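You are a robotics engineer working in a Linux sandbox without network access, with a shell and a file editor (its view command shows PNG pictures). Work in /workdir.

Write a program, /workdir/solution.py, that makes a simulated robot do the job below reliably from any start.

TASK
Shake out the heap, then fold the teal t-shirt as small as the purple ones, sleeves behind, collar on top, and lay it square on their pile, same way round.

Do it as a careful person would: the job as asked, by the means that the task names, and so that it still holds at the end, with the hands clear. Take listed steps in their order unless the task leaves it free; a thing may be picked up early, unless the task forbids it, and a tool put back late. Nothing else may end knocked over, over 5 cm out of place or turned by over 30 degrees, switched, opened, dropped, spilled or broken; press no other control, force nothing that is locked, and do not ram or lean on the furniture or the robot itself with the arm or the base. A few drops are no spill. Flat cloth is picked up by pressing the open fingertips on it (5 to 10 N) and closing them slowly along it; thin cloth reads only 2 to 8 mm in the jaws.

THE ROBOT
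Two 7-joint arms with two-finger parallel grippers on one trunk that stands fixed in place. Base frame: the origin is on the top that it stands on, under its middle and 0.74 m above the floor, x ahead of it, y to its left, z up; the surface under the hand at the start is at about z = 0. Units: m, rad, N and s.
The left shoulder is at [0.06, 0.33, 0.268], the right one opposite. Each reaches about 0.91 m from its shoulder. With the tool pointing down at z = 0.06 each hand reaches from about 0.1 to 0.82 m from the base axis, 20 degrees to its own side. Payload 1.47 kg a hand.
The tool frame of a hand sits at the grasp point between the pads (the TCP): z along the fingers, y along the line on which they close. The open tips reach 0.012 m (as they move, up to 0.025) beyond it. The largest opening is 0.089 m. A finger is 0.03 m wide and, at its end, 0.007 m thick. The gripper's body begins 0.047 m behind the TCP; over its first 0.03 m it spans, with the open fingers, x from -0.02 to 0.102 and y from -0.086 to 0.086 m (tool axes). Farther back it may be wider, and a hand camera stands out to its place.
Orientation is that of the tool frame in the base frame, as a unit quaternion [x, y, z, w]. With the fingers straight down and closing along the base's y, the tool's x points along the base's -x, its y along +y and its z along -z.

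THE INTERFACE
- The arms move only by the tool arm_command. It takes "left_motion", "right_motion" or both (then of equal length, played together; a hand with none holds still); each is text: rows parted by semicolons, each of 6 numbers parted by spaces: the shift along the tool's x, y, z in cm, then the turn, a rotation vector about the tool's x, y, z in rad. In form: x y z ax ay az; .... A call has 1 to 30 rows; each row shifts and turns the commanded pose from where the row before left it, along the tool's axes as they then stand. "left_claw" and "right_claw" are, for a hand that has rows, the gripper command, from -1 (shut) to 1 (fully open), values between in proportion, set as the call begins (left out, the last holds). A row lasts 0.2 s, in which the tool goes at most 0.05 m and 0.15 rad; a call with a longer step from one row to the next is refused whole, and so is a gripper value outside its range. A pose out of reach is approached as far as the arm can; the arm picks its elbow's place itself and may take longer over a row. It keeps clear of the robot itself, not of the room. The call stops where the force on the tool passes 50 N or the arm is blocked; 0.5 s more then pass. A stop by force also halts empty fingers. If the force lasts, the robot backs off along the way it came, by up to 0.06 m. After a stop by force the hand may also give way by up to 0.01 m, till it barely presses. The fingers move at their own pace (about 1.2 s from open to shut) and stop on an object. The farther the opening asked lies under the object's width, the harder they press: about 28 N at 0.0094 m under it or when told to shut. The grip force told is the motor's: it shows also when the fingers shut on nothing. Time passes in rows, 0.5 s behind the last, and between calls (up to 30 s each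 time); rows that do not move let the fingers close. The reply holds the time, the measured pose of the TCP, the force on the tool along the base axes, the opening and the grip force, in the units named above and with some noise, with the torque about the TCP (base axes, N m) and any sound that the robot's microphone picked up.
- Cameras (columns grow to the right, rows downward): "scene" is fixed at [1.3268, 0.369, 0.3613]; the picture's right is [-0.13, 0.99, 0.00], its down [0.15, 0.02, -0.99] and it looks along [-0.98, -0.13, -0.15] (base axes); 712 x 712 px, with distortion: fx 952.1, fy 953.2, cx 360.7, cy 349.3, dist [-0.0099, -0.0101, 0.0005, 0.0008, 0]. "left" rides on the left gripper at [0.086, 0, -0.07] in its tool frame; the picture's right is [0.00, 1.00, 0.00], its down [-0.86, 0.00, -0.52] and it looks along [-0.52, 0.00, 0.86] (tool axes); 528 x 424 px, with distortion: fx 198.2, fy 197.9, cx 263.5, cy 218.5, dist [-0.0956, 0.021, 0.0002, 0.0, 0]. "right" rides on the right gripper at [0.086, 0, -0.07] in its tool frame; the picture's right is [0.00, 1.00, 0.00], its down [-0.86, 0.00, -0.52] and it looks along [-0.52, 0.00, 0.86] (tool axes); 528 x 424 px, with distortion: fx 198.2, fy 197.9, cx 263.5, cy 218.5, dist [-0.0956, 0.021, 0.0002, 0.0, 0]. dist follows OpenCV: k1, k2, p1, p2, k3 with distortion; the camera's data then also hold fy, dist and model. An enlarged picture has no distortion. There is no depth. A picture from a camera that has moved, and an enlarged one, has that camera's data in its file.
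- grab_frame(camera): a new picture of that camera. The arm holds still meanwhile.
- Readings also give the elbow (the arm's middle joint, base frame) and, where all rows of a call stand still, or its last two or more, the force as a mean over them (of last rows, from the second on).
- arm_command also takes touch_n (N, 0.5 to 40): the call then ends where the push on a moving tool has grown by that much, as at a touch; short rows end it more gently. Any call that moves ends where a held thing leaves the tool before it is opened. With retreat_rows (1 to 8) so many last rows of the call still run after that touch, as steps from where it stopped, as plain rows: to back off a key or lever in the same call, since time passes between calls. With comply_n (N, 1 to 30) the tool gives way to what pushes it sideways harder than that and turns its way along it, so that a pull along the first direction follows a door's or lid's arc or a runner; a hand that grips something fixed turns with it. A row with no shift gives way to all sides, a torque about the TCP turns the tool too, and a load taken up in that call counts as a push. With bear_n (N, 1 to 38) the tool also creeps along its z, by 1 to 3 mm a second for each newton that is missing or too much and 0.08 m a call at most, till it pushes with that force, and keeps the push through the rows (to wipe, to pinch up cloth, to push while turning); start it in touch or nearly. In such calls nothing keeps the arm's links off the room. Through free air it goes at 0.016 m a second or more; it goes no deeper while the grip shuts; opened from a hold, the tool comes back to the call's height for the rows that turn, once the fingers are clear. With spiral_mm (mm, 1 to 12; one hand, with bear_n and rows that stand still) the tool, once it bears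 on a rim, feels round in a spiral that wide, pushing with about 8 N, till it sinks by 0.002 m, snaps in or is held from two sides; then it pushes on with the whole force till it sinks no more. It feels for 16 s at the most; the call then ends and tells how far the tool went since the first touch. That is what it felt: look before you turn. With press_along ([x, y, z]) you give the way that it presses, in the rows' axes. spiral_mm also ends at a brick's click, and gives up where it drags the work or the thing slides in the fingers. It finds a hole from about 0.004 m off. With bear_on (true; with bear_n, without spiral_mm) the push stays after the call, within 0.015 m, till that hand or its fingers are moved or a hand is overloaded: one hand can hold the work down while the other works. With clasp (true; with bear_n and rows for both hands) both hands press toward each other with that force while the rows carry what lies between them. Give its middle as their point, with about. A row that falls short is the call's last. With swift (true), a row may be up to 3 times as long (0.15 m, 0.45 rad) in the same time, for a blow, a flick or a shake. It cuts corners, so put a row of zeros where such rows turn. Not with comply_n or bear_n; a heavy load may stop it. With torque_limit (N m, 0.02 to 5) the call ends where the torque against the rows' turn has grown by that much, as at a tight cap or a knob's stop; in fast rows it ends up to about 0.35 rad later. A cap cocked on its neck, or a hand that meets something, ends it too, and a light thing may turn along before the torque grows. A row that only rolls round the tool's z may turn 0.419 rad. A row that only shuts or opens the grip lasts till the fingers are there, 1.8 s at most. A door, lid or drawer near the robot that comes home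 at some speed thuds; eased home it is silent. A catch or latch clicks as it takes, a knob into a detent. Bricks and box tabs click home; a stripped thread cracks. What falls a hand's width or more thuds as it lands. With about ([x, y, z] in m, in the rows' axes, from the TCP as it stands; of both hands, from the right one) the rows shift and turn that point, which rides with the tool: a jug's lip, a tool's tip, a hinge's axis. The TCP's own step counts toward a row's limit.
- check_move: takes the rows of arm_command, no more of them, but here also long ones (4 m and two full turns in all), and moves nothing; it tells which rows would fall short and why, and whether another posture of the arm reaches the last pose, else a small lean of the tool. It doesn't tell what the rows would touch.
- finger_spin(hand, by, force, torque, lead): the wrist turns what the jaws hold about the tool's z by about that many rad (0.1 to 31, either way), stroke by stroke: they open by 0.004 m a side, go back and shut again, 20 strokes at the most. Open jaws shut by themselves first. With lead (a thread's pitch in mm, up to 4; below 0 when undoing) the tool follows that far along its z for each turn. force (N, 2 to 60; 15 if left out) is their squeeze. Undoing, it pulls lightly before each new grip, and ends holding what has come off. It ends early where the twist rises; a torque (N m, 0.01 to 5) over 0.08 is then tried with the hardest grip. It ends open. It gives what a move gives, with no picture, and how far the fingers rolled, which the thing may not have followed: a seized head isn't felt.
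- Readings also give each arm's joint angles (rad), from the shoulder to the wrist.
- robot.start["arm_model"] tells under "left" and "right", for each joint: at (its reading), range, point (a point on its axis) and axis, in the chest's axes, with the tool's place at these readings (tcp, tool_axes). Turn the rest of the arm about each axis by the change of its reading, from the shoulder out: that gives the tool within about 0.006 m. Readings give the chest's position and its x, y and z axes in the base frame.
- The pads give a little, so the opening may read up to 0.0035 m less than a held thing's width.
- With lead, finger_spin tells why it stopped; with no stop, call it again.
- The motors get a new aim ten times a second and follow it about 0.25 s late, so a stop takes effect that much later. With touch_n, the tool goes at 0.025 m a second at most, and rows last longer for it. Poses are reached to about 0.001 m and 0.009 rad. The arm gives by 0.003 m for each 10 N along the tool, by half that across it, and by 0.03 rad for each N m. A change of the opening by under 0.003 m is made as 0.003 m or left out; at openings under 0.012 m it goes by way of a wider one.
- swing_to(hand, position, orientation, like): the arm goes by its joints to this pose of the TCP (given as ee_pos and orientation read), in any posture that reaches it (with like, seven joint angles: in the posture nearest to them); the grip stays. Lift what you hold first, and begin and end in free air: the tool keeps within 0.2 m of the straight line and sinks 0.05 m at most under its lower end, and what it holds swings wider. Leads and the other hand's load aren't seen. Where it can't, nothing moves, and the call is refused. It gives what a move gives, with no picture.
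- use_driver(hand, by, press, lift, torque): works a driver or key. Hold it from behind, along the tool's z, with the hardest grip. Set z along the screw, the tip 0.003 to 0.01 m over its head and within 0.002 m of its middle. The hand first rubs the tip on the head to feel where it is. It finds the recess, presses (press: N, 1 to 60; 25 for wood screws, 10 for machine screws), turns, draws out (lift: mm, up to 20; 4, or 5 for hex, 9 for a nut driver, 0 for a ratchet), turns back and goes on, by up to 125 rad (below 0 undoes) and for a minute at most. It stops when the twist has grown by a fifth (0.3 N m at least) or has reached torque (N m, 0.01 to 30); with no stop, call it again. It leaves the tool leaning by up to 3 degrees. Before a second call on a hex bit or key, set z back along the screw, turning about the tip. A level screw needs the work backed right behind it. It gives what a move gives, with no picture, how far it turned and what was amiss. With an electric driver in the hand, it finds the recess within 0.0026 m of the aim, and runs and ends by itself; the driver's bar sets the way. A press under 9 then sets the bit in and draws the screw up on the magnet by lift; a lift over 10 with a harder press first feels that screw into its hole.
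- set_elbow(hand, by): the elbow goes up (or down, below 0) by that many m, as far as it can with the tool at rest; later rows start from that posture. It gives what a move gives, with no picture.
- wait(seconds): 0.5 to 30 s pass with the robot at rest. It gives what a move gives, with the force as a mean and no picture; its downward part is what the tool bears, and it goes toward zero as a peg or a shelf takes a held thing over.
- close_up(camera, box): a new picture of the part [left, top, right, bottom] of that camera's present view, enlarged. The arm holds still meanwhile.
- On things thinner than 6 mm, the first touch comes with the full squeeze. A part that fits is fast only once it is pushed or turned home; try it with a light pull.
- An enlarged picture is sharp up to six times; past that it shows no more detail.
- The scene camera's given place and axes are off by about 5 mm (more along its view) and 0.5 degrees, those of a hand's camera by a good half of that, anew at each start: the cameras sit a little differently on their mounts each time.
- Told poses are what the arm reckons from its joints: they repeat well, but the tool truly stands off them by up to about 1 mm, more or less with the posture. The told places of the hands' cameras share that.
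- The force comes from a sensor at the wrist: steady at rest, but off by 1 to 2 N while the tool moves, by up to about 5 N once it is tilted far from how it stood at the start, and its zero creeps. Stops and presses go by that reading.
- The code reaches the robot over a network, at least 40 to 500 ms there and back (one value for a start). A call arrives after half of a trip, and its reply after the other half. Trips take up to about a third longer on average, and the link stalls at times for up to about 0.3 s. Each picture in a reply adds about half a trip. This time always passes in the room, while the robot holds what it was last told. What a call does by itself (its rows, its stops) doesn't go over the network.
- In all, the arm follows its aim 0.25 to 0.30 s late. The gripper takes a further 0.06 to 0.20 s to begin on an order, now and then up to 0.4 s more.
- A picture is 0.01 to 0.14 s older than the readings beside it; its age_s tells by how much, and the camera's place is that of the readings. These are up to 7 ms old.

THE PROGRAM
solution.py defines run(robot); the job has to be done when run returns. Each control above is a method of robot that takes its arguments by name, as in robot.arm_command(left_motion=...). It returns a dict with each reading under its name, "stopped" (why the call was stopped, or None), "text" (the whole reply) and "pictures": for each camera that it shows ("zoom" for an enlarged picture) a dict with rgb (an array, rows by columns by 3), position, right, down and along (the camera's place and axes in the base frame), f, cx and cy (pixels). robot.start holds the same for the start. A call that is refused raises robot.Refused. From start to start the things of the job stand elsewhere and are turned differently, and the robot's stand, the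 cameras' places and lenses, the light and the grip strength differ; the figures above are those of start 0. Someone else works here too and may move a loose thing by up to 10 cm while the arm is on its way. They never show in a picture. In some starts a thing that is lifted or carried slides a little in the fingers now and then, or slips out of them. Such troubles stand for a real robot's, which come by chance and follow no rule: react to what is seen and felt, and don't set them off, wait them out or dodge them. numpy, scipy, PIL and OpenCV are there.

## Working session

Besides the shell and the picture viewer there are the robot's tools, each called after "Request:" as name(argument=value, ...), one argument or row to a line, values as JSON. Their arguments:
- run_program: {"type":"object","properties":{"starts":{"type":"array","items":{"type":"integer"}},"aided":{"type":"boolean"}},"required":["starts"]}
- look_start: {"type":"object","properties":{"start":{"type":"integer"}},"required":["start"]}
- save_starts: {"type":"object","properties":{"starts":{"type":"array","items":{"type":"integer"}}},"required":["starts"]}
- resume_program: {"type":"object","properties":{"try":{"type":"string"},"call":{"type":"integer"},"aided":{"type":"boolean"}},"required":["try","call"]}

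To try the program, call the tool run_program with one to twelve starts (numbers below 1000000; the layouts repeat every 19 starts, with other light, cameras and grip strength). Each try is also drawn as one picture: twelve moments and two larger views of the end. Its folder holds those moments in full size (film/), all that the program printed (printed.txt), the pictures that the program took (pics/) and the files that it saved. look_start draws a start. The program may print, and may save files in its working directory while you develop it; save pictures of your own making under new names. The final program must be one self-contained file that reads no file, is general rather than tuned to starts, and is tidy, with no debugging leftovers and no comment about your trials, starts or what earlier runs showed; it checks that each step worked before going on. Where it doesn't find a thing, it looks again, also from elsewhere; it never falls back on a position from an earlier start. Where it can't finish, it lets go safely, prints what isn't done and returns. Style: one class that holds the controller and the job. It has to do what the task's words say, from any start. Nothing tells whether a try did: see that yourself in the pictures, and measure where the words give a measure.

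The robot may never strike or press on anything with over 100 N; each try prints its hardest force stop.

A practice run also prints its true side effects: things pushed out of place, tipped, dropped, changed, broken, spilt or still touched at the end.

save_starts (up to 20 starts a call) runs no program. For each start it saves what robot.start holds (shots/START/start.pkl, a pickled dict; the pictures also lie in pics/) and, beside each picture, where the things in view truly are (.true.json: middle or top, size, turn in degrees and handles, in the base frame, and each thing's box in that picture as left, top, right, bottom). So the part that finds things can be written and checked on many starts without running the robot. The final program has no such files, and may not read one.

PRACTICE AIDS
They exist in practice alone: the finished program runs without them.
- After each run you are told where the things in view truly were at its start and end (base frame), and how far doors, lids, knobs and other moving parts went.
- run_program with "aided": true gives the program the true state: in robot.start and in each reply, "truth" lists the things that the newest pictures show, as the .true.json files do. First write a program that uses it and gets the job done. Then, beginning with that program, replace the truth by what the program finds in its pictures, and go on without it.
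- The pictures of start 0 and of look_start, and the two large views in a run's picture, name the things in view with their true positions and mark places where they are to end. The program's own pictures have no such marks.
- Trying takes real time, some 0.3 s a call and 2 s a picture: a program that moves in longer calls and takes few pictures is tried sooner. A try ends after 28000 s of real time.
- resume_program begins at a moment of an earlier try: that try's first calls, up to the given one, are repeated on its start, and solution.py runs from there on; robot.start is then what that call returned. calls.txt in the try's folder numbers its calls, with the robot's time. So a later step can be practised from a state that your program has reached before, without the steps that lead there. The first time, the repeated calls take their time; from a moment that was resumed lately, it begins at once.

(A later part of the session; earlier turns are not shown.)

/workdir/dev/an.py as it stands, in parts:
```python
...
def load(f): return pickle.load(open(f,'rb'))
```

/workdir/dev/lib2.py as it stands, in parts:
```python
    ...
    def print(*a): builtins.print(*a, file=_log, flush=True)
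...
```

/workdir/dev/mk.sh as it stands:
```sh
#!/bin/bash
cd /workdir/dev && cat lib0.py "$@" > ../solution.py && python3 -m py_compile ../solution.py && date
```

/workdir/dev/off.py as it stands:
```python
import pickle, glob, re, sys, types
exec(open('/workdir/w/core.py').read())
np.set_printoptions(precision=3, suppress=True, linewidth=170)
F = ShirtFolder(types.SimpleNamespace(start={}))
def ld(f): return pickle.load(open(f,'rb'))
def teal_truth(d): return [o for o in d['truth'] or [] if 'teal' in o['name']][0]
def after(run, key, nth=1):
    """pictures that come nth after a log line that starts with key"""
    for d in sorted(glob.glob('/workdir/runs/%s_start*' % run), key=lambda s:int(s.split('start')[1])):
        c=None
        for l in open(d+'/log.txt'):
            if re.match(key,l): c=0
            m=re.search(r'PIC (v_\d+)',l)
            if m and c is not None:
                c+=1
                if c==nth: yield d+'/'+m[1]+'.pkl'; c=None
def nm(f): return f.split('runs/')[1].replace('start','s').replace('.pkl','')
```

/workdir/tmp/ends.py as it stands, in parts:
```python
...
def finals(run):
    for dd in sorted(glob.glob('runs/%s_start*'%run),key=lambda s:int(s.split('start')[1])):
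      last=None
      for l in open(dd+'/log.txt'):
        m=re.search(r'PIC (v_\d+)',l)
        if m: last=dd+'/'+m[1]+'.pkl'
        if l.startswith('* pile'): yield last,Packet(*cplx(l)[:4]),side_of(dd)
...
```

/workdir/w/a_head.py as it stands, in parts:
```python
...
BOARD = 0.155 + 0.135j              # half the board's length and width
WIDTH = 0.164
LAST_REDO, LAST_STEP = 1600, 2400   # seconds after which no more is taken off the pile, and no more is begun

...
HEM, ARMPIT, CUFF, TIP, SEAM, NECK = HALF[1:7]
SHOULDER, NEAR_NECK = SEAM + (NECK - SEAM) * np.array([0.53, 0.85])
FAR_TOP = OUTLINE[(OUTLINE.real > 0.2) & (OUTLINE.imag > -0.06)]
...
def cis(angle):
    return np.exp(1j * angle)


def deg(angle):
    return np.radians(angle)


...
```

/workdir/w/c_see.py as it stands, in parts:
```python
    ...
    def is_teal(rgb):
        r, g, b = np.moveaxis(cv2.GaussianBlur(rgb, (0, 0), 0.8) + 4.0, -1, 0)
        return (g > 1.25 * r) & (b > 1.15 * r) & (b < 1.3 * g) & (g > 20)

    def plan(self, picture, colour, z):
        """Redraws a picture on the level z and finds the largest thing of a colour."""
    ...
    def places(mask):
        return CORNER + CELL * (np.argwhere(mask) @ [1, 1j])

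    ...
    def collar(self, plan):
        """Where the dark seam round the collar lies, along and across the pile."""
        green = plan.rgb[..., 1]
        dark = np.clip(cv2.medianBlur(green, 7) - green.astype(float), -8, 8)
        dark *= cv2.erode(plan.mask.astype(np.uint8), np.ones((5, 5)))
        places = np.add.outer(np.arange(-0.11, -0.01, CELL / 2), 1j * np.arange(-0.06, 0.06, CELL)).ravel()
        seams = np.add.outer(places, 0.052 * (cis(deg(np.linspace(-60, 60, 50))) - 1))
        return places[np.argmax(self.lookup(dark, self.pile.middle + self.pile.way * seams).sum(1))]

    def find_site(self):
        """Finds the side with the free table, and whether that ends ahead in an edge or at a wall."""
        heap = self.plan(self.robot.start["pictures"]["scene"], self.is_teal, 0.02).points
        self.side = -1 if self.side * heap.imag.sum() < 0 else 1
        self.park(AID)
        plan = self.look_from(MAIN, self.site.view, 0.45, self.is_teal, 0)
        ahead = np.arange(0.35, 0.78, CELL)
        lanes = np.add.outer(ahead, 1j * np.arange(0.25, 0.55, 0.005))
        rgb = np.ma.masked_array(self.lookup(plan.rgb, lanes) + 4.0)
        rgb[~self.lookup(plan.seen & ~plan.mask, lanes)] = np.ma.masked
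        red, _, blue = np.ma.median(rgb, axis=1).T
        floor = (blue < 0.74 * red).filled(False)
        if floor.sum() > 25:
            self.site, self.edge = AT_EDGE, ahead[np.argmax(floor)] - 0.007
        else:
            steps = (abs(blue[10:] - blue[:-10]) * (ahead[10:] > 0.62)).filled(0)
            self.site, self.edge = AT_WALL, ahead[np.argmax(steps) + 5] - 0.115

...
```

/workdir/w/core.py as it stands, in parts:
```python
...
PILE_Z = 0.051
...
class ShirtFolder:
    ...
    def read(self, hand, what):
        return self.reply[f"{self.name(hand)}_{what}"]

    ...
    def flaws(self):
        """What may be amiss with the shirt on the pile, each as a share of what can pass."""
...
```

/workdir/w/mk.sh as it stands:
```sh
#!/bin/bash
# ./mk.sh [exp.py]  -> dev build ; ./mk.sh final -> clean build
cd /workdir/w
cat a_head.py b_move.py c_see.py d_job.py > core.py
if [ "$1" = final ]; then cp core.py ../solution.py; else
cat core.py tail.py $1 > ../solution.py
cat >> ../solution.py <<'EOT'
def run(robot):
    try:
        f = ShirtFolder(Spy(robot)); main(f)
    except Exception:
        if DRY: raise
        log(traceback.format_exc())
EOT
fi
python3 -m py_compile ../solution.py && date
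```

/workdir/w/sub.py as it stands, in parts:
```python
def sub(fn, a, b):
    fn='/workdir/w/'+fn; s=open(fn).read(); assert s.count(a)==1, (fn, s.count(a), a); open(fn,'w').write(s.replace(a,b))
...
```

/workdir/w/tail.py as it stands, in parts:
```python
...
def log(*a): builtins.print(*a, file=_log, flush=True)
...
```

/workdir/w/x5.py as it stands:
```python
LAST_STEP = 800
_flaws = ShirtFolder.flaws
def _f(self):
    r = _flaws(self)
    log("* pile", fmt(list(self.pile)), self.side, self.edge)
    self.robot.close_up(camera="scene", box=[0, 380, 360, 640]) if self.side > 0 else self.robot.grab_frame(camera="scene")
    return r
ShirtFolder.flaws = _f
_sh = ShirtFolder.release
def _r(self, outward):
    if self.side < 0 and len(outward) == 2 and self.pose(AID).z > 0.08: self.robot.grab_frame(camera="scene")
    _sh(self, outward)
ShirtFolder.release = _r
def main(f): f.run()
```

```bash
cd /workdir/w; cat d_job.py; cat ../tmp/sm.py
```

```text
    # ---------------------------------------------------------------- opening the heap

    def trail(self, hand):
        """Lifts the shirt that one hand holds, shakes it and trails it over the table, so that it lies at length."""
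        far, near = self.site.trail if hand == MAIN else (0.36 + 0.45j, 0.35 + 0.3j)
        way = ([(0.33, 0.56), (0, 0.52), (0.44, 0.22), (0.81, 0.08), (1, 0.04)], [(1, 0.56), (0.2, 0.4), (1, 0.08)])
        top, *down = ({hand: Pose(xy, z, self.heading(hand, xy))}
                      for xy, z in ((far + k * (near - far), z) for k, z in way[hand]))
        start = self.pose(hand)
        self.move({hand: start._replace(z=np.clip(start.z + 0.12, 0.15, 0.5))}, top, pace=0.075)
        self.shake()
        self.move(*down, pace=0.06)
        self.last, self.dragged_to = "drag", self.pose(hand).xy
        self.release({hand: 0.025 * unit(near - far)})

    def drag(self, grip):
        self.pinch({MAIN: (self.pinch_pose(MAIN, *grip), grip.inward)})
        self.trail(MAIN)

    def take_off_pile(self):
        """Lifts the shirt straight off the pile and lays it on the table."""
        points = self.look_on_pile().points
        xy = points[np.argmin(abs(points - self.pile.middle))]
        pose = self.pinch_pose(AID, xy, 1j)._replace(z=PILE_Z + TOUCH_Z + 0.012)
        self.pinch({AID: (pose, 1j)})
        self.move({AID: pose._replace(z=0.45)})
        self.trail(AID)

    def spread(self, grips, span, landing, length=0.35, tuck=False):
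        """Lifts the shirt with both hands, span apart, shakes it out and lays it down while the hands come in.

        It hangs down by length. With tuck, the main hand turns its corner in before it lets go.
        """
        up, end, angle = np.pi / 2, landing[0], deg(landing[1])
        line = up + wrap(np.angle(grips[MAIN].xy - grips[AID].xy) - up)
        twist = {h: 0.6 * wrap(line + np.pi * (h == MAIN) - np.angle(grip.inward)) for h, grip in grips.items()}
        spin = {h: (line - angle - twist[h]) / 2 - deg(30) * (h == AID) for h in grips}
        self.pinch({h: (self.pinch_pose(h, *grip, spin[h]), grip.inward) for h, grip in grips.items()})
        start = {h: self.pose(h) for h in grips}

        def both(xy, z, direction, width=None):
            places = {AID: xy, MAIN: xy + (width or span) * cis(direction)}
            yaws = {h: start[h].yaw + twist[h] + direction - line for h in places}
            yaws[AID] = np.clip(yaws[AID], deg(-70), deg(105))
            yaws[MAIN] = np.clip(yaws[MAIN], deg(-95), deg(165))
            return {h: Pose(places[h], z, yaws[h], self.shy(h, places[h])) for h in places}

        hang, gap = 0.48 + 0.3j, min(self.gap() + 0.035, span)
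        self.move({h: Pose(pose.xy + 0.04 * (pose.xy.real < 0.4), 0.12, pose.yaw) for h, pose in start.items()},
                  both((start[AID].xy + hang - 0.5j * gap) / 2 + 0.05, 0.3, (line + up) / 2, gap - 0.015),
                  both(hang - 0.5j * gap, 0.52, up, gap), pace=0.075)
        if gap < span - 0.01:
            with suppress(RuntimeError):        # the hands part till the cloth is taut
                self.move(both(hang - 0.5j * span, 0.52, up), touch_n=6)
            span = self.gap()
        self.shake()
        if self.site is AT_EDGE:                # the edge strokes the shirt flat as it is drawn over it
            far, height, power = self.edge + 0.095 + 0.25j, 0.11, 3
            self.move(both(far - 0.03j, 0.38, up), both(far, height, up), pace=0.075)
        else:
            far, height, power = complex(self.edge, end.imag), length + 0.02, 1
            self.move(both(far, height, up))
        bend = end + 0.26 * cis(angle - up)
        way = {k: (1 - k) ** 2 * far + 2 * k * (1 - k) * bend + k * k * end for k in (0.25, 0.5, 0.75, 1)}
        self.move(*(both(xy, 0.036 + (height - 0.036) * abs((xy - end) / (far - end)) ** power,
                         up + (angle - up) * min(k / 0.75, 1)) for k, xy in way.items()))
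        outward = cis(angle - tuck * deg(96))
        if tuck:
            self.arc(self.pose(MAIN).xy + 0.09 * outward)
        self.release({AID: -0.02 * cis(angle), MAIN: 0.025 * outward})

    @staticmethod
    def shy(hand, xy):
        """The lean that keeps a low hand's wrist away from the nearer shoulder."""
        to_base = min((base - xy for base in BASE), key=abs)
        return unit(to_base) * np.clip(((0.33, 0.25)[hand] - abs(to_base)) / WRIST, 0, 0.5)

    def can_take(self, aid, main):
        """Whether the two hands can pinch these places together."""
        return (aid is not None and main is not None
                and abs(aid.xy - BASE[AID]) < FAR and abs(aid.xy - BASE[MAIN]) > 0.2
                and all(self.inside(g.xy) > 0.012 and self.beside_board(g.xy) > 0.02 for g in (aid, main))
                and abs(main.xy - BASE[MAIN]) > 0.26 and abs(main.xy - aid.xy) > 0.2
                and main.xy.imag > aid.xy.imag - 0.12)

    def spread_by_side(self, plan, fit, side):
        """Spreads the shirt by a sleeve and the hem corner below it, if both lie free."""
        tip, corner = (self.free_corner(plan, fit, on_side(point, side)) for point in (TIP, HEM))
        if tip is None or self.covered(fit, on_side(HEM, side)):
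            return False
        for height in (0.02, 0.045, 0.07):
            point = on_side(HEM + height, side)
            flat = along(point - MIDDLE, fit.normal) < fit.offset - 0.045
            hem = self.edge_grip(plan, fit, point, 1j * side) if flat else corner
            if self.can_take(tip, hem):
                self.last = "side"
                self.spread({AID: tip, MAIN: hem}, abs(TIP - HEM - height) - 0.005, self.site.side, 0.46)
                return True
        return False

    def spread_by_ends(self, near, far, span, kind):
        """Spreads the shirt by two opposite corners, if the hands can take them."""
        if not self.can_take(near, far):
            return False
        self.last = kind
        self.spread({AID: near, MAIN: far}, span, self.site.ends)
        return True

    def loose_end(self, plan):
        """A corner that the main hand can take; where the shirt stays tangled, another one each time."""
        self.tangles += 1
        points = plan.points[self.inside(plan.points) > 0.005]
        room = np.min([abs(points - BASE[MAIN]) - 0.21, abs(points) - 0.16, self.beside_board(points)], axis=0)
        clear = plan._replace(points=points[room >= min(0.04, np.quantile(room, 0.93))])
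        return self.far_end(clear, plan.points.mean() - 0.3 * cis(2.4 * (self.tangles - 4)) * (self.tangles >= 4))

    def open_further(self):
        """One step from a heap toward a shirt that lies open; tells whether it is there."""
        plan = self.look()
        last, self.last = self.last, None
        if self.beside_board(plan.points.mean()) < 0:
            self.take_off_pile()
            return False
        if last == "drag":
            far = self.far_end(plan, self.dragged_to)
            near = self.far_end(plan, far.xy)
            length = abs(far.xy - near.xy)
            if length < 0.4 or not self.spread_by_ends(near, far, min(length - 0.01, 0.48), "ends"):
                self.drag(far)
            return False
        fit = self.fit_creased(plan)
        if fit.score > 0.85:
            if any(self.spread_by_side(plan, fit, side) for side in (1, -1)):
                self.tangles = 0
                return True
            tips = [self.free_corner(plan, fit, on_side(TIP, side)) for side in (1, -1)]
            if last != "sleeves" and any(self.spread_by_ends(*tips[::k], 0.46, "sleeves") for k in (1, -1)):
                return False
            tips = [tip for tip in tips if tip and abs(tip.xy - BASE[MAIN]) > 0.27]
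            if tips:
                self.drag(min(tips, key=lambda tip: tip.xy.imag))
                return False
        self.drag(self.loose_end(plan))
        return False

    # ---------------------------------------------------------------- folding

    def fit_hem(self, plan, fit, toward):
        """How the pattern lies round the far hem corner, with the side seam running from there toward a point."""
        corner = self.corner(plan, fit.origin + fit.axis * HEM, fit.axis * cis(deg(135)), 0.15)
        if corner is None:
            raise RuntimeError("the hem is not where it belongs")
        return Fit(corner.xy - unit(toward - corner.xy) * HEM, unit(toward - corner.xy))

    def survey(self, least_score):
        """Finds the shirt lying with its far side open.

        Returns a plan, how the pattern lies round the collar and round the far hem corner, and whether that is flat.
        """
        plan = self.look()
        axes = cis(deg([self.site.side[1] - 165, self.site.turn[1] - 195, self.site.fold[1] - 187]))
        guesses = (Fit(plan.points.mean() - axis * (MIDDLE + 0.02j), axis) for axis in axes)
        top = max((self.fit_outline(plan, guess, FAR_TOP) for guess in guesses), key=lambda fit: fit.score)
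        if top.score < least_score:
            raise RuntimeError("the shirt does not lie open")
        armpit = top.origin + top.axis * ARMPIT
        hem = self.fit_hem(plan, top, armpit)
        missing = abs(ARMPIT - HEM) - abs(armpit - hem.origin - hem.axis * HEM)
        hem = self.fit_outline(plan, hem, FAR_FOOT)
        return plan, top, hem, missing < 0.018 and top.score > 0.87 and hem.score > 0.8

    def near_edge(self, plan, fit, height):
        """Where the shirt's near edge is, across the pattern, at this height over the hem."""
        return along(self.border(plan, fit.origin + fit.axis * height, -1j * fit.axis) - fit.origin, 1j * fit.axis)

    def fold_first_side(self):
        """Lifts the shirt by the line of a side fold, so that this side hangs down behind it.

        The shirt comes down turned over, with the fold toward the robot; this is repeated till it lies on its face.
        """
        plan, top, hem, flat = self.survey(0.87)
        face_up = self.print_area(plan) > 0.0006
        for _ in range(6):
            folding, face_up = face_up and flat, not face_up
            point = SHOULDER if folding else NEAR_NECK
            grips = {AID: self.edge_grip(plan, top, point, 1), MAIN: self.edge_grip(plan, hem, HEM + 0.02, 1j)}
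            if not self.can_take(grips[AID], grips[MAIN]):
                break
            landing = self.site.fold if folding else self.site.turn
            self.spread(grips, abs(point - HEM - 0.02) - 0.02, landing, tuck=folding)
            plan, top, hem, flat = self.survey(0.75)
            near = self.near_edge(plan, top, 0.36), self.near_edge(plan, hem, 0.05)
            if folding and flat and np.allclose(near, -WIDTH / 2, atol=(0.028, 0.025)):
                return plan, top, hem
        raise RuntimeError("the first side is not folded straight")

    def arc(self, end, twist=0.0):
        """Carries the held edge over to end, low enough not to pull on the cloth that stays."""
        start = self.pose(MAIN)
        turns = np.linspace(0, np.pi, 9)[1:]
        self.move(*({MAIN: Pose(start.xy + k * (end - start.xy), start.z + k * (0.036 - start.z) + rise,
                                start.yaw + k * twist)} for k, rise in
                    zip((1 - np.cos(turns)) / 2, (0.4 * abs(end - start.xy) + 0.01) * np.sin(turns))))

    def turn_in(self, grip, end, outward):
        """Folds an edge over to end, where it is to point outward."""
        self.pinch({MAIN: (self.pinch_pose(MAIN, *grip, deg(-20)), grip.inward)})
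        self.arc(end, np.angle(outward / grip.inward))
        self.release({MAIN: 0.025 * outward})

    def fold_second_side(self, plan, top, hem):
        """Folds the far side in, first the sleeve and then the hem; returns how the strip lies."""
        near = self.near_edge(plan, top, 0.36), self.near_edge(plan, hem, 0.05)
        foot = hem.origin + hem.axis * 1j * near[1]
        axis = unit(top.origin + top.axis * complex(0.36, near[0]) - foot)
        width = 0.75 * WIDTH - near[0] / 2
        crease = foot + 1j * width * axis

        def mirrored(fit, point):
            return crease + axis * np.conj((fit.origin + fit.axis * point - crease) / axis)

        cuff, outward = np.linspace(TIP, CUFF, 11)[2:-1], -1j * unit(CUFF - TIP)
        cuff = cuff[min(np.count_nonzero(self.inside(top.origin + top.axis * cuff) < 0.015), len(cuff) - 1)]
        self.turn_in(self.edge_grip(plan, top, cuff, outward),
                     mirrored(top, cuff - outward * PINCH / 2) + 0.026j * axis, axis * np.conj(outward))
        plan = self.look()
        moved = self.fit_hem(plan, hem, crease + axis * (ARMPIT.real - 0.02j))
        self.turn_in(self.edge_grip(plan, moved, HEM + 0.02, 1j),
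                     hem.origin + hem.axis * (0.015 + 0.02j), -1j * axis)
        plan = self.look()
        strip = self.fit_outline(plan, Fit(foot + 0.5j * width * axis, axis),
                                 OUTLINE.real + 1j * np.clip(OUTLINE.imag, -WIDTH / 2, WIDTH / 2))
        if strip.score < 0.65:
            raise RuntimeError("the sides are not folded in")
        return plan, strip

    def take_end(self, plan, middle, axis, sides, bite):
        """Pinches the end of the folded shirt that axis points to, with both hands side by side.

        Returns the point of the middle line between the hands, and a maker of poses that carry this point.
        """
        spots, apart = {}, {h: 1j * APART[int(side > 0)] for h, side in sides.items()}
        for h, side in sides.items():
            xy = self.border(plan, middle + 1j * side * axis, axis) + (0.018 - bite) / 2 * axis
            yaw = self.heading(h, xy) + wrap(np.angle(1j * axis) - self.heading(h, xy))
            lean = (apart[h] - SCOOP) * axis
            radial = self.within_reach(h, Pose(xy, TOUCH_Z, yaw, lean)).lean - lean
            spots[h] = Pose(xy, TOUCH_Z, yaw, lean + 1.3 * abs(radial) * 1j * axis), -axis
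        self.pinch(spots, bite + 0.018, 0.5 * (sides[MAIN] > 0))
        start = {h: self.pose(h) for h in spots}
        here = middle + axis * np.mean([along(pose.xy - middle, axis) for pose in start.values()])
        offsets = {h: (pose.xy - here) / axis for h, pose in start.items()}

        def both(xy, z, direction=axis, lean=0.0, flip=1.0):
            places = {h: xy + direction * complex(flip * offset.real, offset.imag) for h, offset in offsets.items()}
            shy = max((self.shy(h, place + (0.028j * np.sign(sides[h]) - WRIST * lean) * direction)
                       for h, place in places.items()), key=abs)
            yaws = {h: np.clip(start[h].yaw + np.angle(direction / axis), *self.heading(h, place) + deg([-160, 160]))
                    for h, place in places.items()}
            return {h: Pose(places[h], z, yaws[h], direction * (lean + apart[h]) + shy) for h in places}

        return here, both

    def fold_in_half(self, plan, strip):
        """Takes both shoulders, draws the strip into reach, short of the board, and lays the collar on the hem."""
        axis = strip.axis
        hems = strip.origin + axis * np.arange(0.04, 0.35, 0.005)
        landings, creases = hems - axis * (0.04 + 0.075j), hems + axis * (MIDDLE + 0.012)
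        reach = abs(landings - BASE[AID])
        room = ((self.inside(creases + axis * (0.5j * WIDTH - 0.012)) > 0.015)
                & (np.minimum(*(self.beside_board(creases + axis * y) for y in (-0.08j, 0.08j))) > 0.02))
        hem = hems[np.argmax((landings.real > 0.19) & ((reach < 0.7) | ((reach < FAR - 0.01) & ~room)))]
        here, both = self.take_end(plan, strip.origin + axis * 0.3, axis, {AID: -0.07, MAIN: 0.07}, 0.026)
        length = along(here - strip.origin, axis)
        end = NECK.real - length - 0.072
        self.move(both(here + 0.02 * axis, 0.07), both(hem + (length - 0.02) * axis, 0.11))
        self.move(*(both(hem + (forward + 0.008j) * axis, z, flip=flip) for forward, z, flip in
                    ((0.29, 0.18, 0.5), (0.18, 0.19, 0), (0.09, 0.15, -1), (end + 0.02, 0.09, -1), (end, 0.045, -1))))
        self.release({h: -0.03 * axis for h in (AID, MAIN)})
        self.park(AID)

    def lay_on_pile(self, toward_crease):
        """Takes the folded shirt by its crease and draws it onto the pile."""
        self.find_pile()
        way = self.pile.way
        pile = self.pile.middle - (0.006 + 0.011j) * way
        plan = self.look()
        packet = self.packet(plan, self.is_teal)
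        axis = toward_crease * cis(wrap(np.angle(packet.way / toward_crease), np.pi / 2))
        if abs(packet.size - self.pile.size) > 0.06 or not packet.picture:
            raise RuntimeError("the shirt is not folded to size")
        across = along(plan.points - packet.middle, 1j * axis)[along(plan.points - packet.middle, axis) > 0.07]
        centre, half = (across.max() + across.min()) / 2, max(np.ptp(across) / 2 - 0.022, 0.066)
        facing = np.sign(way.real)              # so that the arms do not cross, and the wrists stay off the trunk
        here, both = self.take_end(plan, packet.middle + 1j * centre * axis, axis,
                                   {AID: -facing * half, MAIN: facing * half}, 0.042)
        turned = way * cis(deg(2))
        self.move(both(here - 0.02 * axis, 0.1), both(here - 0.08 * axis, 0.22),
                  both(here - 0.1 * axis, 0.33), both(pile + 0.02 * way, 0.34, turned, -0.15 * facing))
        self.move(*(both(pile - 0.1 * way, z, turned, -0.3 * facing) for z in (0.31, 0.245)))
        pile -= 0.033 * way * (facing < 0)      # fingers that lean ahead draw the shirt on as they leave
        self.move(*(both(pile + forward * way, PILE_Z + z, turned, -lean * facing) for forward, z, lean in
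                    ((-0.045, 0.155, 0.3), (0.01, 0.105, 0.3), (0.055, 0.068, 0.3), (0.091, 0.042, 0.4))))
        self.release({h: 0.04 * way for h in (AID, MAIN)})

    def flaws(self):
        """What may be amiss with the shirt on the pile, each as a share of what can pass."""
        plan = self.look_on_pile()
        local, half = (plan.points - self.pile.middle) / self.pile.way, self.pile.size / 2
        tips, bulk = np.array([np.sort(along(local, way))[[-1, -400]] for way in (1, -1, 1j, -1j)]).T
        over = tips - [half.real, half.real, half.imag, half.imag]
        corners = np.add.outer(tips[:2], tips[2:]) - [[np.sort(along(local, x + y))[-10] for y in (1j, -1j)]
                                                      for x in (1, -1)]
        packet = self.packet(plan, self.is_teal)
        aside = packet.picture * np.sign(along(packet.way, self.pile.way)) - self.pile.picture.real
        purple = (self.places(self.is_purple(plan.rgb)) - self.pile.middle) / self.pile.way
        beyond = np.maximum(abs(purple.real) - half.real, abs(purple.imag) - half.imag)
        return {"lies on a pile that has shifted": np.count_nonzero((beyond > 0.008) & (beyond < 0.06)) / 300,
                "lies off the pile's edges": max(abs(over)) / 0.021,
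                "is not of the pile's size": max(abs(over[::2] + over[1::2])) / 0.022,
                "has cloth sticking out": max((tips - bulk) / [0.022, 0.025, 0.022, 0.022]),
                "is not square": corners.max() / 0.05,
                "does not lie like the others": max(abs(aside.real) / 0.025, abs(aside.imag) / 0.02),
                "has its collar off the middle": abs(self.collar(plan).imag - (tips[2] - tips[3]) / 2) / 0.023}

    # ---------------------------------------------------------------- the job

    def recover(self):
        """Frees both hands; cloth that hangs from one of them is first laid down on the table."""
        hanging = [h for h in sorted(self.holding) if self.read(h, "width") > EMPTY and self.pose(h).z > 0.05]
        self.holding, self.last = set(hanging[:1]), None
        for hand in {AID, MAIN} - self.holding:
            with suppress(RuntimeError, self.robot.Refused):
                self.release({hand: 0j})
                if hanging:
                    self.swing(hand, PARK[hand])
        for hand in hanging[:1]:
            try:
                self.trail(hand)
            except (RuntimeError, self.robot.Refused):
                with suppress(RuntimeError, self.robot.Refused):
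                    self.release({hand: 0j})

    def step(self):
        """Does the next thing that the shirt needs; tells whether there is more to do."""
        if self.edge is None:
            self.find_site()
            if self.edge < 0.5:
                self.undone = "is not folded, as there is no room ahead to spread it"
            return self.edge >= 0.5
        if self.pile is None:
            self.find_pile()
        self.undone = "is not folded and laid on the pile"
        if not self.open_further():
            return True
        plan, strip = self.fold_second_side(*self.fold_first_side())
        self.fold_in_half(plan, strip)
        self.lay_on_pile(strip.axis)
        leeway = 0.92 + 0.25 * min(self.reply["time"] / LAST_REDO, 1) ** 2
        self.undone = " and ".join(flaw for flaw, share in self.flaws().items() if share > leeway)
        return bool(self.undone) and self.reply["time"] < LAST_REDO

    def run(self):
        busy = True
        while busy and self.reply["time"] < LAST_STEP:
            try:
                busy = self.step()
            except (RuntimeError, ValueError, self.robot.Refused):
                self.recover()
        for hand in (AID, MAIN):
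            with suppress(RuntimeError, self.robot.Refused):
                self.park(hand)
        if self.undone:
            print(f"Not done: the teal t-shirt {self.undone}.")


def run(robot):
    ShirtFolder(robot).run()
exec(open('/workdir/tmp/ends.py').read().rsplit("if __name__",1)[0])
out=[]
for run in sys.argv[1:]:
    for last,pile,side in finals(run):
        F.side=side; F.pile=pile; plan=F.plan(ld(last)['pic'],F.is_teal,PILE_Z+0.016)
        pk=F.packet(plan,F.is_teal); c=F.collar(plan)
        teal=F.is_teal(plan.rgb)
        inner=cv2.erode(plan.mask.astype(np.uint8),np.ones((7,7)))>0
        pr=(F.places(inner&~teal)-pile.middle)/pile.way
        cov=np.linalg.eigvalsh(np.cov(pr.real,pr.imag))**.5
        # shading: band-pass of the log green on plain cloth
        ok=cv2.erode((plan.mask&teal).astype(np.uint8),np.ones((7,7))).astype(np.float32)
        i,j=np.indices(CELLS); loc=(CORNER+CELL*(i+1j*j)-pile.middle)/pile.way
        ok*=abs(loc-(c-0.052))>0.064
        g=np.log(plan.rgb[...,1]+4.).astype(np.float32)
        bl=lambda s: cv2.GaussianBlur(g*ok,(0,0),s)/(cv2.GaussianBlur(ok,(0,0),s)+1e-6)
        d=((bl(1.2)-bl(4))*ok)
        v=np.sort(abs(d[ok>0]))
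        fl=F.flaws.__wrapped__(F) if 0 else None
        o,px=view(ld(last),pile.middle,pile.way,PILE_Z+0.016,225,0.15,side=side)
        txt='%.3f %.3f %.3f'%(v[-100],cov[1],cov[0])
        cv2.putText(o,nm(last),(3,13),0,0.45,(0,255,255),1); cv2.putText(o,txt,(3,220),0,0.45,(0,255,255),1)
        out.append((v[-100],o)); print(nm(last),txt,'%.3f %.3f'%(v[-30],v[-300]))
out.sort(key=lambda t:-t[0])
mont([o for _,o in out],'/workdir/tmp/a.jpg',8,225,225)
```

```bash
cd /workdir/w; mkdir -p old036; cp a_head.py b_move.py c_see.py d_job.py old036/
python3 - <<'E'
from sub import *
sub('a_head.py','np.array([0.53, 0.85])','np.array([0.555, 0.85])')
sub('a_head.py','LAST_REDO, LAST_STEP = 1600, 2400','LAST_REDO, LAST_STEP = 1500, 2000')
sub('d_job.py','width = 0.75 * WIDTH - near[0] / 2','width = 0.73 * WIDTH - near[0] / 2')
sub('d_job.py','(0.006 + 0.011j) * way','(0.007 + 0.0065j) * way')
sub('d_job.py','corners.max() / 0.05,','corners.max() / 0.052,')
sub('c_see.py','''    def find_site(self):''','''    def pleats(self, plan, collar):
        """How sharply the plain cloth of the shirt on the pile is shaded, away from its collar and its print."""
        plain = cv2.erode((plan.mask & self.is_teal(plan.rgb)).astype(np.uint8), np.ones((7, 7))) > 0
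        plain[plain] = abs((self.places(plain) - self.pile.middle) / self.pile.way - collar + COLLAR) > COLLAR + 0.012
        shade = np.dstack([np.log(plan.rgb[..., 1] + 4.0) * plain, plain])
        fine, coarse = (np.divide(*cv2.GaussianBlur(shade, (0, 0), sigma)[plain].T) for sigma in (1.2, 4))
        return np.sort(abs(fine - coarse))[-100:].min(initial=1)

    def find_site(self):''')
sub('c_see.py','0.052 * (cis(deg(np.linspace(-60, 60, 50))) - 1)','COLLAR * (cis(deg(np.linspace(-60, 60, 50))) - 1)')
sub('a_head.py','WIDTH = 0.164\n','WIDTH = 0.164                       # between the two side folds\nCOLLAR = 0.052                      # radius of the seam round the collar\n')
sub('d_job.py','''        purple = (self.places''','''        collar = self.collar(plan)
        purple = (self.places''')
sub('d_job.py','''                "does not lie like''','''                "is not smooth": self.pleats(plan, collar) / 0.058,
                "does not lie like''')
sub('d_job.py','abs(self.collar(plan).imag','abs(collar.imag')
E
./mk.sh x5.py; cat ../tmp/ends.py; ls ../shots | head -80 | tr '\n' ' '; ls ../runs | grep -E "start(7|26)$"
```

```text
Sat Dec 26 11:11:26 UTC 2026
# pictures of the shirt on the pile, in the measured pile's frame
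exec(open('/workdir/dev/off.py').read())
sys.path.insert(0,'/workdir/dev'); from mont import mont
def side_of(dd): return -1 if int(dd.split('start')[1].split('/')[0])%19==17 else 1
def view(d,mid,way,z,W=300,half=0.17,side=1):
    F.side=side; plan=F.plan(d['pic'],F.is_teal,z)
    g=np.add.outer(np.linspace(-half,half,W),1j*np.linspace(-half,half,W))
    pic=d['pic']; P=np.stack([(mid+way*g).real,side*(mid+way*g).imag,np.full(g.shape,z)],-1)-pic['position']
    x,y,dp=P@np.array(pic['right']),P@np.array(pic['down']),P@np.array(pic['along'])
    im=cv2.remap(pic['rgb'],(pic['cx']+pic['f']*x/dp).astype('f'),(pic['cy']+pic['f']*y/dp).astype('f'),cv2.INTER_LINEAR)
    gm=np.median(plan.rgb[plan.mask][:,1]); o=np.clip((im[:,:,::-1]*130./gm-110)*1.7+110,0,255).astype(np.uint8).copy()
    return o,lambda q:(int(((q-mid)/way).imag/half*W/2+W/2),int(((q-mid)/way).real/half*W/2+W/2))
def cplx(l): return [complex(float(a),float(b)) for a,b in re.findall(r'\((-?[\d.]+),(-?[\d.]+)\)',l)]
def finals(run):
    for dd in sorted(glob.glob('runs/%s_start*'%run),key=lambda s:int(s.split('start')[1])):
      last=None
      for l in open(dd+'/log.txt'):
        m=re.search(r'PIC (v_\d+)',l)
        if m: last=dd+'/'+m[1]+'.pkl'
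        if l.startswith('* pile'): yield last,Packet(*cplx(l)[:4]),side_of(dd)
if __name__=='__main__':
  ims=[]
  for run in sys.argv[1:]:
    for last,pile,side in finals(run):
        o,px=view(ld(last),pile.middle,pile.way,0.06,400,side=side)
        cv2.rectangle(o,px(pile.middle-pile.way*(0.1145+0.0945j)),px(pile.middle+pile.way*(0.1145+0.0945j)),(255,255,255),1)
        cv2.putText(o,nm(last),(3,13),0,0.45,(0,255,255),1); ims.append(o)
  mont(ims,'/workdir/tmp/a.jpg',4,400,400)
0 1 10 1000 1001 1002 1003 1004 1005 1006 1007 1008 1009 1010 1011 1012 1013 1014 1015 1016 1017 1018 1019 1020 1021 1022 1023 1024 1025 1026 1027 1028 1029 1030 1031 1032 1033 1034 1035 1036 1037 1038 1039 1040 1041 1042 1043 1044 1045 1046 1047 1048 1049 1050 1051 1052 1053 1054 1055 1056 1057 1058 1059 11 12 13 14 15 16 17 18 2 3 4 5 6 7 8 9 034_start7
035_start26
```

```bash
cd /workdir; cat > tmp/sm2.py <<'E'
exec(open('/workdir/tmp/ends.py').read().rsplit("if __name__",1)[0])
for run in sys.argv[1:]:
    for last,pile,side in finals(run):
        F.side=side; F.pile=pile; plan=F.plan(ld(last)['pic'],F.is_teal,PILE_Z+0.016)
        F.look_on_pile=lambda: plan
        fl=F.flaws()
        print(nm(last),' '.join('%.2f'%v for v in fl.values()),'  max %.2f'%max(fl.values()))
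print(list(fl))
E
python3 tmp/sm2.py 030 033 035 036; ls shots/7 shots/7/pics runs/034_start7 | head -40
```

```text
030_s19/v_16 0.00 0.59 0.52 0.72 0.60 0.49 0.21 0.02   max 0.72
030_s20/v_21 0.00 0.65 0.62 0.71 0.76 1.04 0.58 1.18   max 1.18
030_s21/v_17 0.00 0.46 0.06 0.71 0.67 0.52 0.25 0.17   max 0.71
030_s25/v_16 0.00 0.85 0.99 0.69 0.55 0.49 0.16 0.19   max 0.99
030_s27/v_15 0.00 0.93 0.82 0.70 0.70 0.66 0.05 0.51   max 0.93
030_s28/v_12 0.00 0.60 0.35 0.91 1.07 0.76 0.55 0.29   max 1.07
030_s29/v_17 0.00 0.48 0.20 0.78 0.67 0.62 0.21 0.43   max 0.78
030_s30/v_15 0.00 0.88 0.72 1.12 1.55 1.06 1.53 1.67   max 1.67
030_s55/v_19 0.00 2.67 1.27 0.96 0.94 0.92 1.27 0.08   max 2.67
030_s74/v_19 0.00 2.17 0.81 0.95 0.75 0.56 0.86 0.27   max 2.17
033_s22/v_17 0.00 0.60 0.52 0.59 0.85 0.54 0.20 0.18   max 0.85
033_s23/v_17 0.00 0.84 1.55 1.00 1.22 1.46 0.80 1.72   max 1.72
033_s24/v_14 0.00 0.51 0.60 0.91 0.73 0.79 0.58 0.70   max 0.91
033_s31/v_12 0.00 1.40 0.28 0.79 0.87 0.55 0.17 0.11   max 1.40
033_s31/v_27 0.00 0.18 0.26 0.65 0.62 0.53 0.31 0.11   max 0.65
033_s33/v_12 0.00 0.82 0.96 0.78 0.97 0.75 0.34 0.58   max 0.97
033_s34/v_15 0.00 0.21 0.34 0.90 0.86 0.61 0.21 0.82   max 0.90
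033_s35/v_15 0.00 0.72 0.28 1.14 0.92 0.63 1.18 0.41   max 1.18
033_s37/v_16 0.00 0.23 0.21 0.89 0.81 0.52 0.32 0.36   max 0.89
033_s112/v_17 0.00 0.28 0.44 0.72 0.58 0.62 0.57 0.31   max 0.72
033_s150/v_28 0.00 0.22 0.37 0.78 0.63 0.88 0.54 0.07   max 0.88
035_s42/v_15 0.00 0.36 0.18 0.69 0.65 0.48 0.32 0.24   max 0.69
035_s47/v_15 0.00 0.50 0.35 0.74 0.68 0.52 0.18 0.53   max 0.74
035_s49/v_13 0.00 0.46 0.61 0.63 0.67 0.51 0.43 0.32   max 0.67
035_s50/v_13 0.00 0.60 0.80 0.81 0.73 0.50 0.35 0.36   max 0.81
035_s51/v_27 0.00 0.73 0.95 0.78 0.82 1.95 0.76 1.59   max 1.95
035_s52/v_18 0.00 0.88 0.55 0.98 0.80 0.57 0.47 1.29   max 1.29
035_s54/v_17 0.00 0.39 0.26 0.87 0.87 0.60 0.27 0.63   max 0.87
036_s58/v_12 0.00 0.94 0.71 0.79 0.99 0.61 0.85 0.18   max 0.99
036_s58/v_27 0.00 0.40 0.23 0.85 0.87 0.58 0.34 0.35   max 0.87
036_s59/v_19 0.00 0.81 0.49 0.90 0.78 0.76 0.23 0.52   max 0.90
036_s62/v_22 0.00 0.28 0.06 0.69 0.81 0.68 0.44 0.71   max 0.81
036_s63/v_17 0.00 0.45 0.11 0.71 0.91 0.55 0.55 0.06   max 0.91
036_s63/v_32 0.00 1.06 1.34 1.13 1.09 0.72 0.25 1.22   max 1.34
036_s65/v_15 0.00 0.54 0.24 0.75 0.84 1.20 0.39 0.06   max 1.20
036_s68/v_15 0.00 0.77 0.70 0.62 0.75 1.18 0.34 0.49   max 1.18
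036_s70/v_15 0.00 0.68 0.50 0.68 0.67 0.59 0.50 0.28   max 0.68
036_s71/v_15 0.00 0.88 0.26 0.75 0.75 0.59 0.26 0.27   max 0.88
036_s226/v_16 0.00 0.62 0.71 0.82 0.98 0.75 0.98 0.63   max 0.98
036_s226/v_31 0.00 0.44 0.74 0.79 0.82 0.78 0.49 0.54   max 0.82
036_s264/v_24 0.00 0.39 0.57 0.91 0.89 0.73 0.87 0.35   max 0.91
['lies on a pile that has shifted', "lies off the pile's edges", "is not of the pile's size", 'has cloth sticking out', 'is not square', 'is not smooth', 'does not lie like the others', 'has its collar off the middle']
runs/034_start7:
pics

shots/7:
pics
start.pkl

shots/7/pics:
000_left.json
000_left.png
000_left.true.json
000_right.json
000_right.png
000_right.true.json
000_scene.json
000_scene.png
000_scene.true.json
```

```bash
cd /workdir; ls runs/034_start7/pics runs/035_start26 runs/035_start26/pics | head -40; cat shots/7/pics/000_scene.true.json; python3 - <<'E'
import cv2,numpy as np,pickle
a=cv2.imread('shots/7/pics/000_scene.png'); l=cv2.imread('shots/7/pics/000_left.png'); r=cv2.imread('shots/7/pics/000_right.png')
b=np.vstack([l,r]); s=b.shape[0]/a.shape[0]; a=cv2.resize(a,None,fx=s,fy=s)
cv2.imwrite('tmp/a.jpg',np.hstack([a,b]))
d=pickle.load(open('shots/7/start.pkl','rb')); print(d['text'])
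E
```

```text
runs/034_start7/pics:
000_left.json
000_left.png
000_right.json
000_right.png
000_scene.json
000_scene.png

runs/035_start26:
calls.txt
film
film.png
log.txt
pics
printed.txt
solution.py
v_01.pkl

runs/035_start26/pics:
000_left.json
000_left.png
000_right.json
000_right.png
000_scene.json
000_scene.png
004_zoom.json
004_zoom.png
{"time_s": 0.0, "things": [{"name": "teal painting t-shirt", "centre": [0.0, 0.171, 0.032], "corners": [[0.088, 0.243, 0.002], [-0.073, 0.23, 0.005], [-0.067, 0.095, 0.007], [0.088, 0.095, 0.003]], "top_z": 0.113, "own_corners": [[-0.016, 0.209, 0.001], [0.022, 0.173, 0.001], [0.088, 0.095, 0.003], [-0.072, 0.154, 0.001]], "lies_open": 0.2, "neck": [0.027, 0.148, 0.05], "box": [524, 433, 672, 559]}, {"name": "folded purple t-shirt", "centre": [0.266, -0.035, 0.04], "size": [0.189, 0.229, 0.021], "yaw": 127.0, "tilt": 0, "foot_top_z": [0.03, 0.051], "box": [365, 382, 438, 435]}, {"name": "folded purple t-shirt", "centre": [0.256, -0.04, 0.019], "size": [0.189, 0.229, 0.021], "yaw": 124.0, "tilt": 0, "foot_top_z": [0.007, 0.031], "box": [370, 418, 434, 445]}, {"name": "t-shirt board", "centre": [0.265, -0.042, 0.005], "size": [0.25, 0.29, 0.009], "yaw": 126.0, "tilt": 0, "foot_top_z": [0.0, 0.009], "box": [342, 401, 554, 468]}]}time: 0.0
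left_ee_pos: [0.4388, 0.4672, 0.2866]
left_orientation: [-0.001, 1.0, 0.0, 0.0]
left_contact_force: [0.0, 0.0, 0.0]
left_wrist_torque: [0.0, 0.0, 0.0]
left_width: 0.0888
left_finger_force: 0.2
left_joint angles: [-0.744, -0.272, 0.351, 2.136, 0.098, 1.264, 2.71]
left_elbow: [0.0489, 0.2951, 0.5631]
right_ee_pos: [0.4623, 0.0161, 0.3114]
right_orientation: [0.0, 1.0, 0.0, 0.0]
right_contact_force: [0.0, 0.0, 0.0]
right_wrist_torque: [0.0, 0.0, 0.0]
right_width: 0.0888
right_finger_force: 0.1
right_joint angles: [0.546, 0.182, 0.185, 1.583, -0.033, 1.381, -2.409]
right_elbow: [0.1439, -0.2677, 0.5471]
chest position: [-0.0002, 0.0002, 0.2678]
chest axes: [[1.0, 0.0, 0.0], [0.0, 1.0, 0.0], [0.0, 0.0, 1.0]]
```

View /workdir/tmp/a.jpg

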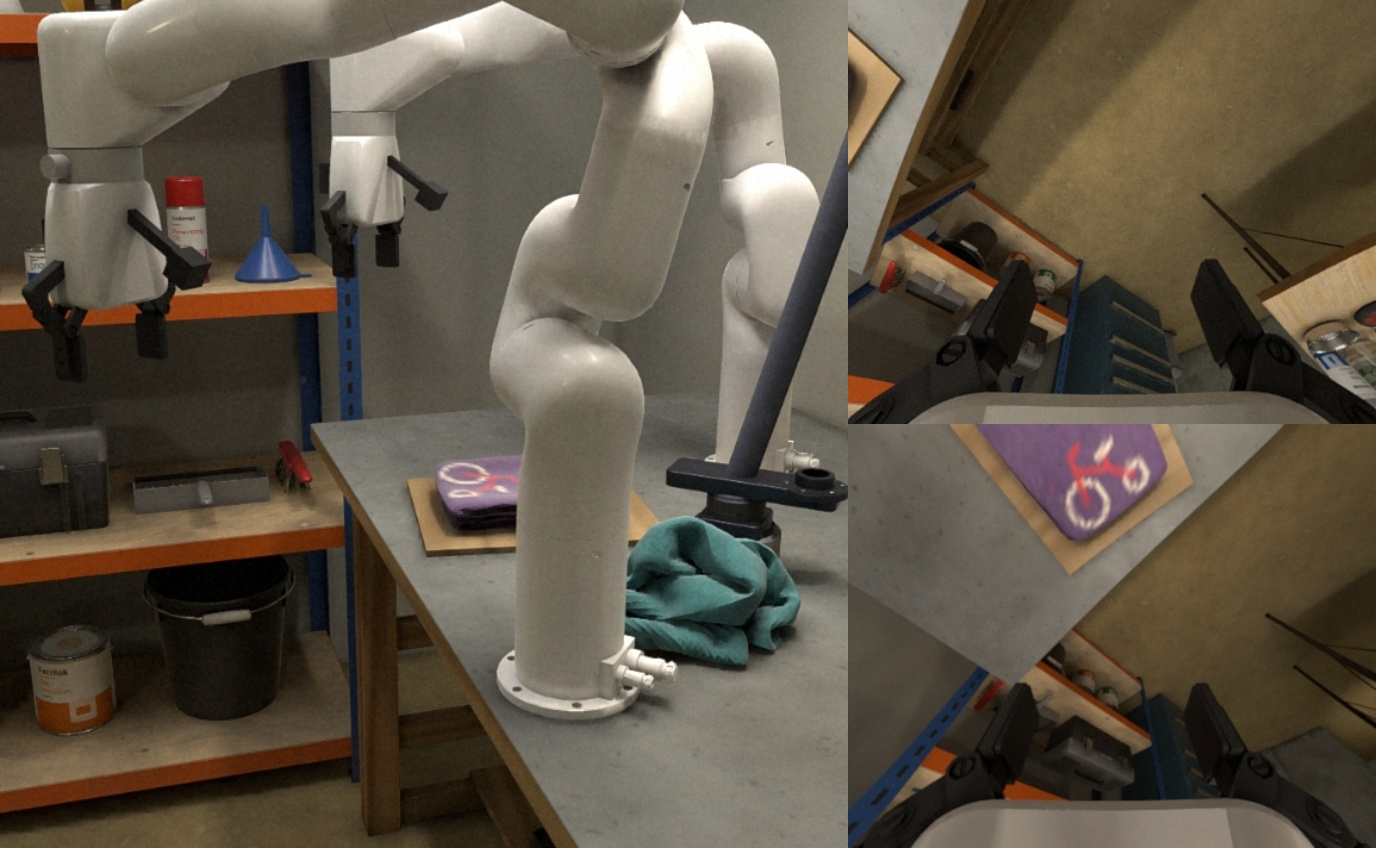

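```bash
cd /workdir; timeout 500 python3 w/fake.py 6 $(ls runs/030_start25/v_*.pkl) 2>&1 | tail -8; timeout 60 python3 w/dry17.py 2>&1 | tail -5; cd w; ./mk.sh final; cd ..; awk 'length>120{print FILENAME": "FNR}' solution.py; python3 -m pyflakes solution.py 2>&1 | head; wc -l solution.py; rm -f v_*.pkl log.txt
```

```text
  #217 t=342.7/2 arm r p=[0.35 0.3  0.56] F=[0. 0. 0.] w=0.0030 e=[ 0.11 -0.23  0.55] q=[ 1.1  0.2  0.1  1.4 -0.   0.6  0. ]
  #218 t=345.4/2 arm r p=[0.35 0.3  0.08] F=[0. 0. 0.] w=0.0030 e=[ 0.17 -0.11  0.43] q=[ 1.1  0.8  0.1  1.3 -0.1  0.8  0. ]
  #219 t=346.2/2 arm r p=[0.35 0.3  0.08] F=[0. 0. 0.] w=0.0250 e=[ 0.17 -0.11  0.43] q=[ 1.1  0.8  0.1  1.3 -0.1  0.8  0. ]
  #220 t=347.1/2 arm r p=[0.348 0.275 0.084] F=[0. 0. 0.] w=0.0250 e=[ 0.17 -0.12  0.45] q=[ 1.1  0.7  0.1  1.5 -0.   0.8  0. ]
  #221 t=348.1/2 arm r p=[0.345 0.267 0.169] F=[0. 0. 0.] w=0.0250 e=[ 0.15 -0.15  0.48] q=[ 1.1  0.6  0.1  1.5 -0.   0.9  0. ]
  #222 t=350.1/2 swi r p=[ 0.4  -0.1   0.35] F=[0. 0. 0.] w=0.0250 e=[ 0.05 -0.34  0.57] q=[ 0.6 -0.2  0.   1.9  0.   1.4 -0. ]
  #223 t=352.1/2 swi l p=[0.32 0.5  0.45] F=[0. 0. 0.] w=0.0890 e=[-0.08  0.3   0.53] q=[-0.3 -0.7 -0.2  2.  -0.1  1.6  0.1]
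out of pictures
       right tcp [ 0.12  -0.008  0.097] cam [0.149 0.076 0.18 ] wrist [ 0.216 -0.056  0.319]
  #112 t=188.5/1 arm l p=[0.137 0.146 0.182] F=[0. 0. 0.] w=0.0250 e=[-0.09  0.44  0.5 ] q=[ 0.7 -0.9  0.1  2.9  0.4  1.4  2.2]
  #112 t=188.5/1 arm r p=[ 0.14  -0.018  0.182] F=[0. 0. 0.] w=0.0250 e=[ 0.05 -0.42  0.55] q=[ 1.3 -0.5 -0.2  2.7  0.4  1.  -0.7]
       left tcp [0.137 0.146 0.182] cam [0.159 0.255 0.232] wrist [0.232 0.182 0.407]
       right tcp [ 0.14  -0.018  0.182] cam [0.17  0.066 0.265] wrist [ 0.236 -0.066  0.404]
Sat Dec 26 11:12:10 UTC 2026
python3.13: No module named pyflakes
941 solution.py
```

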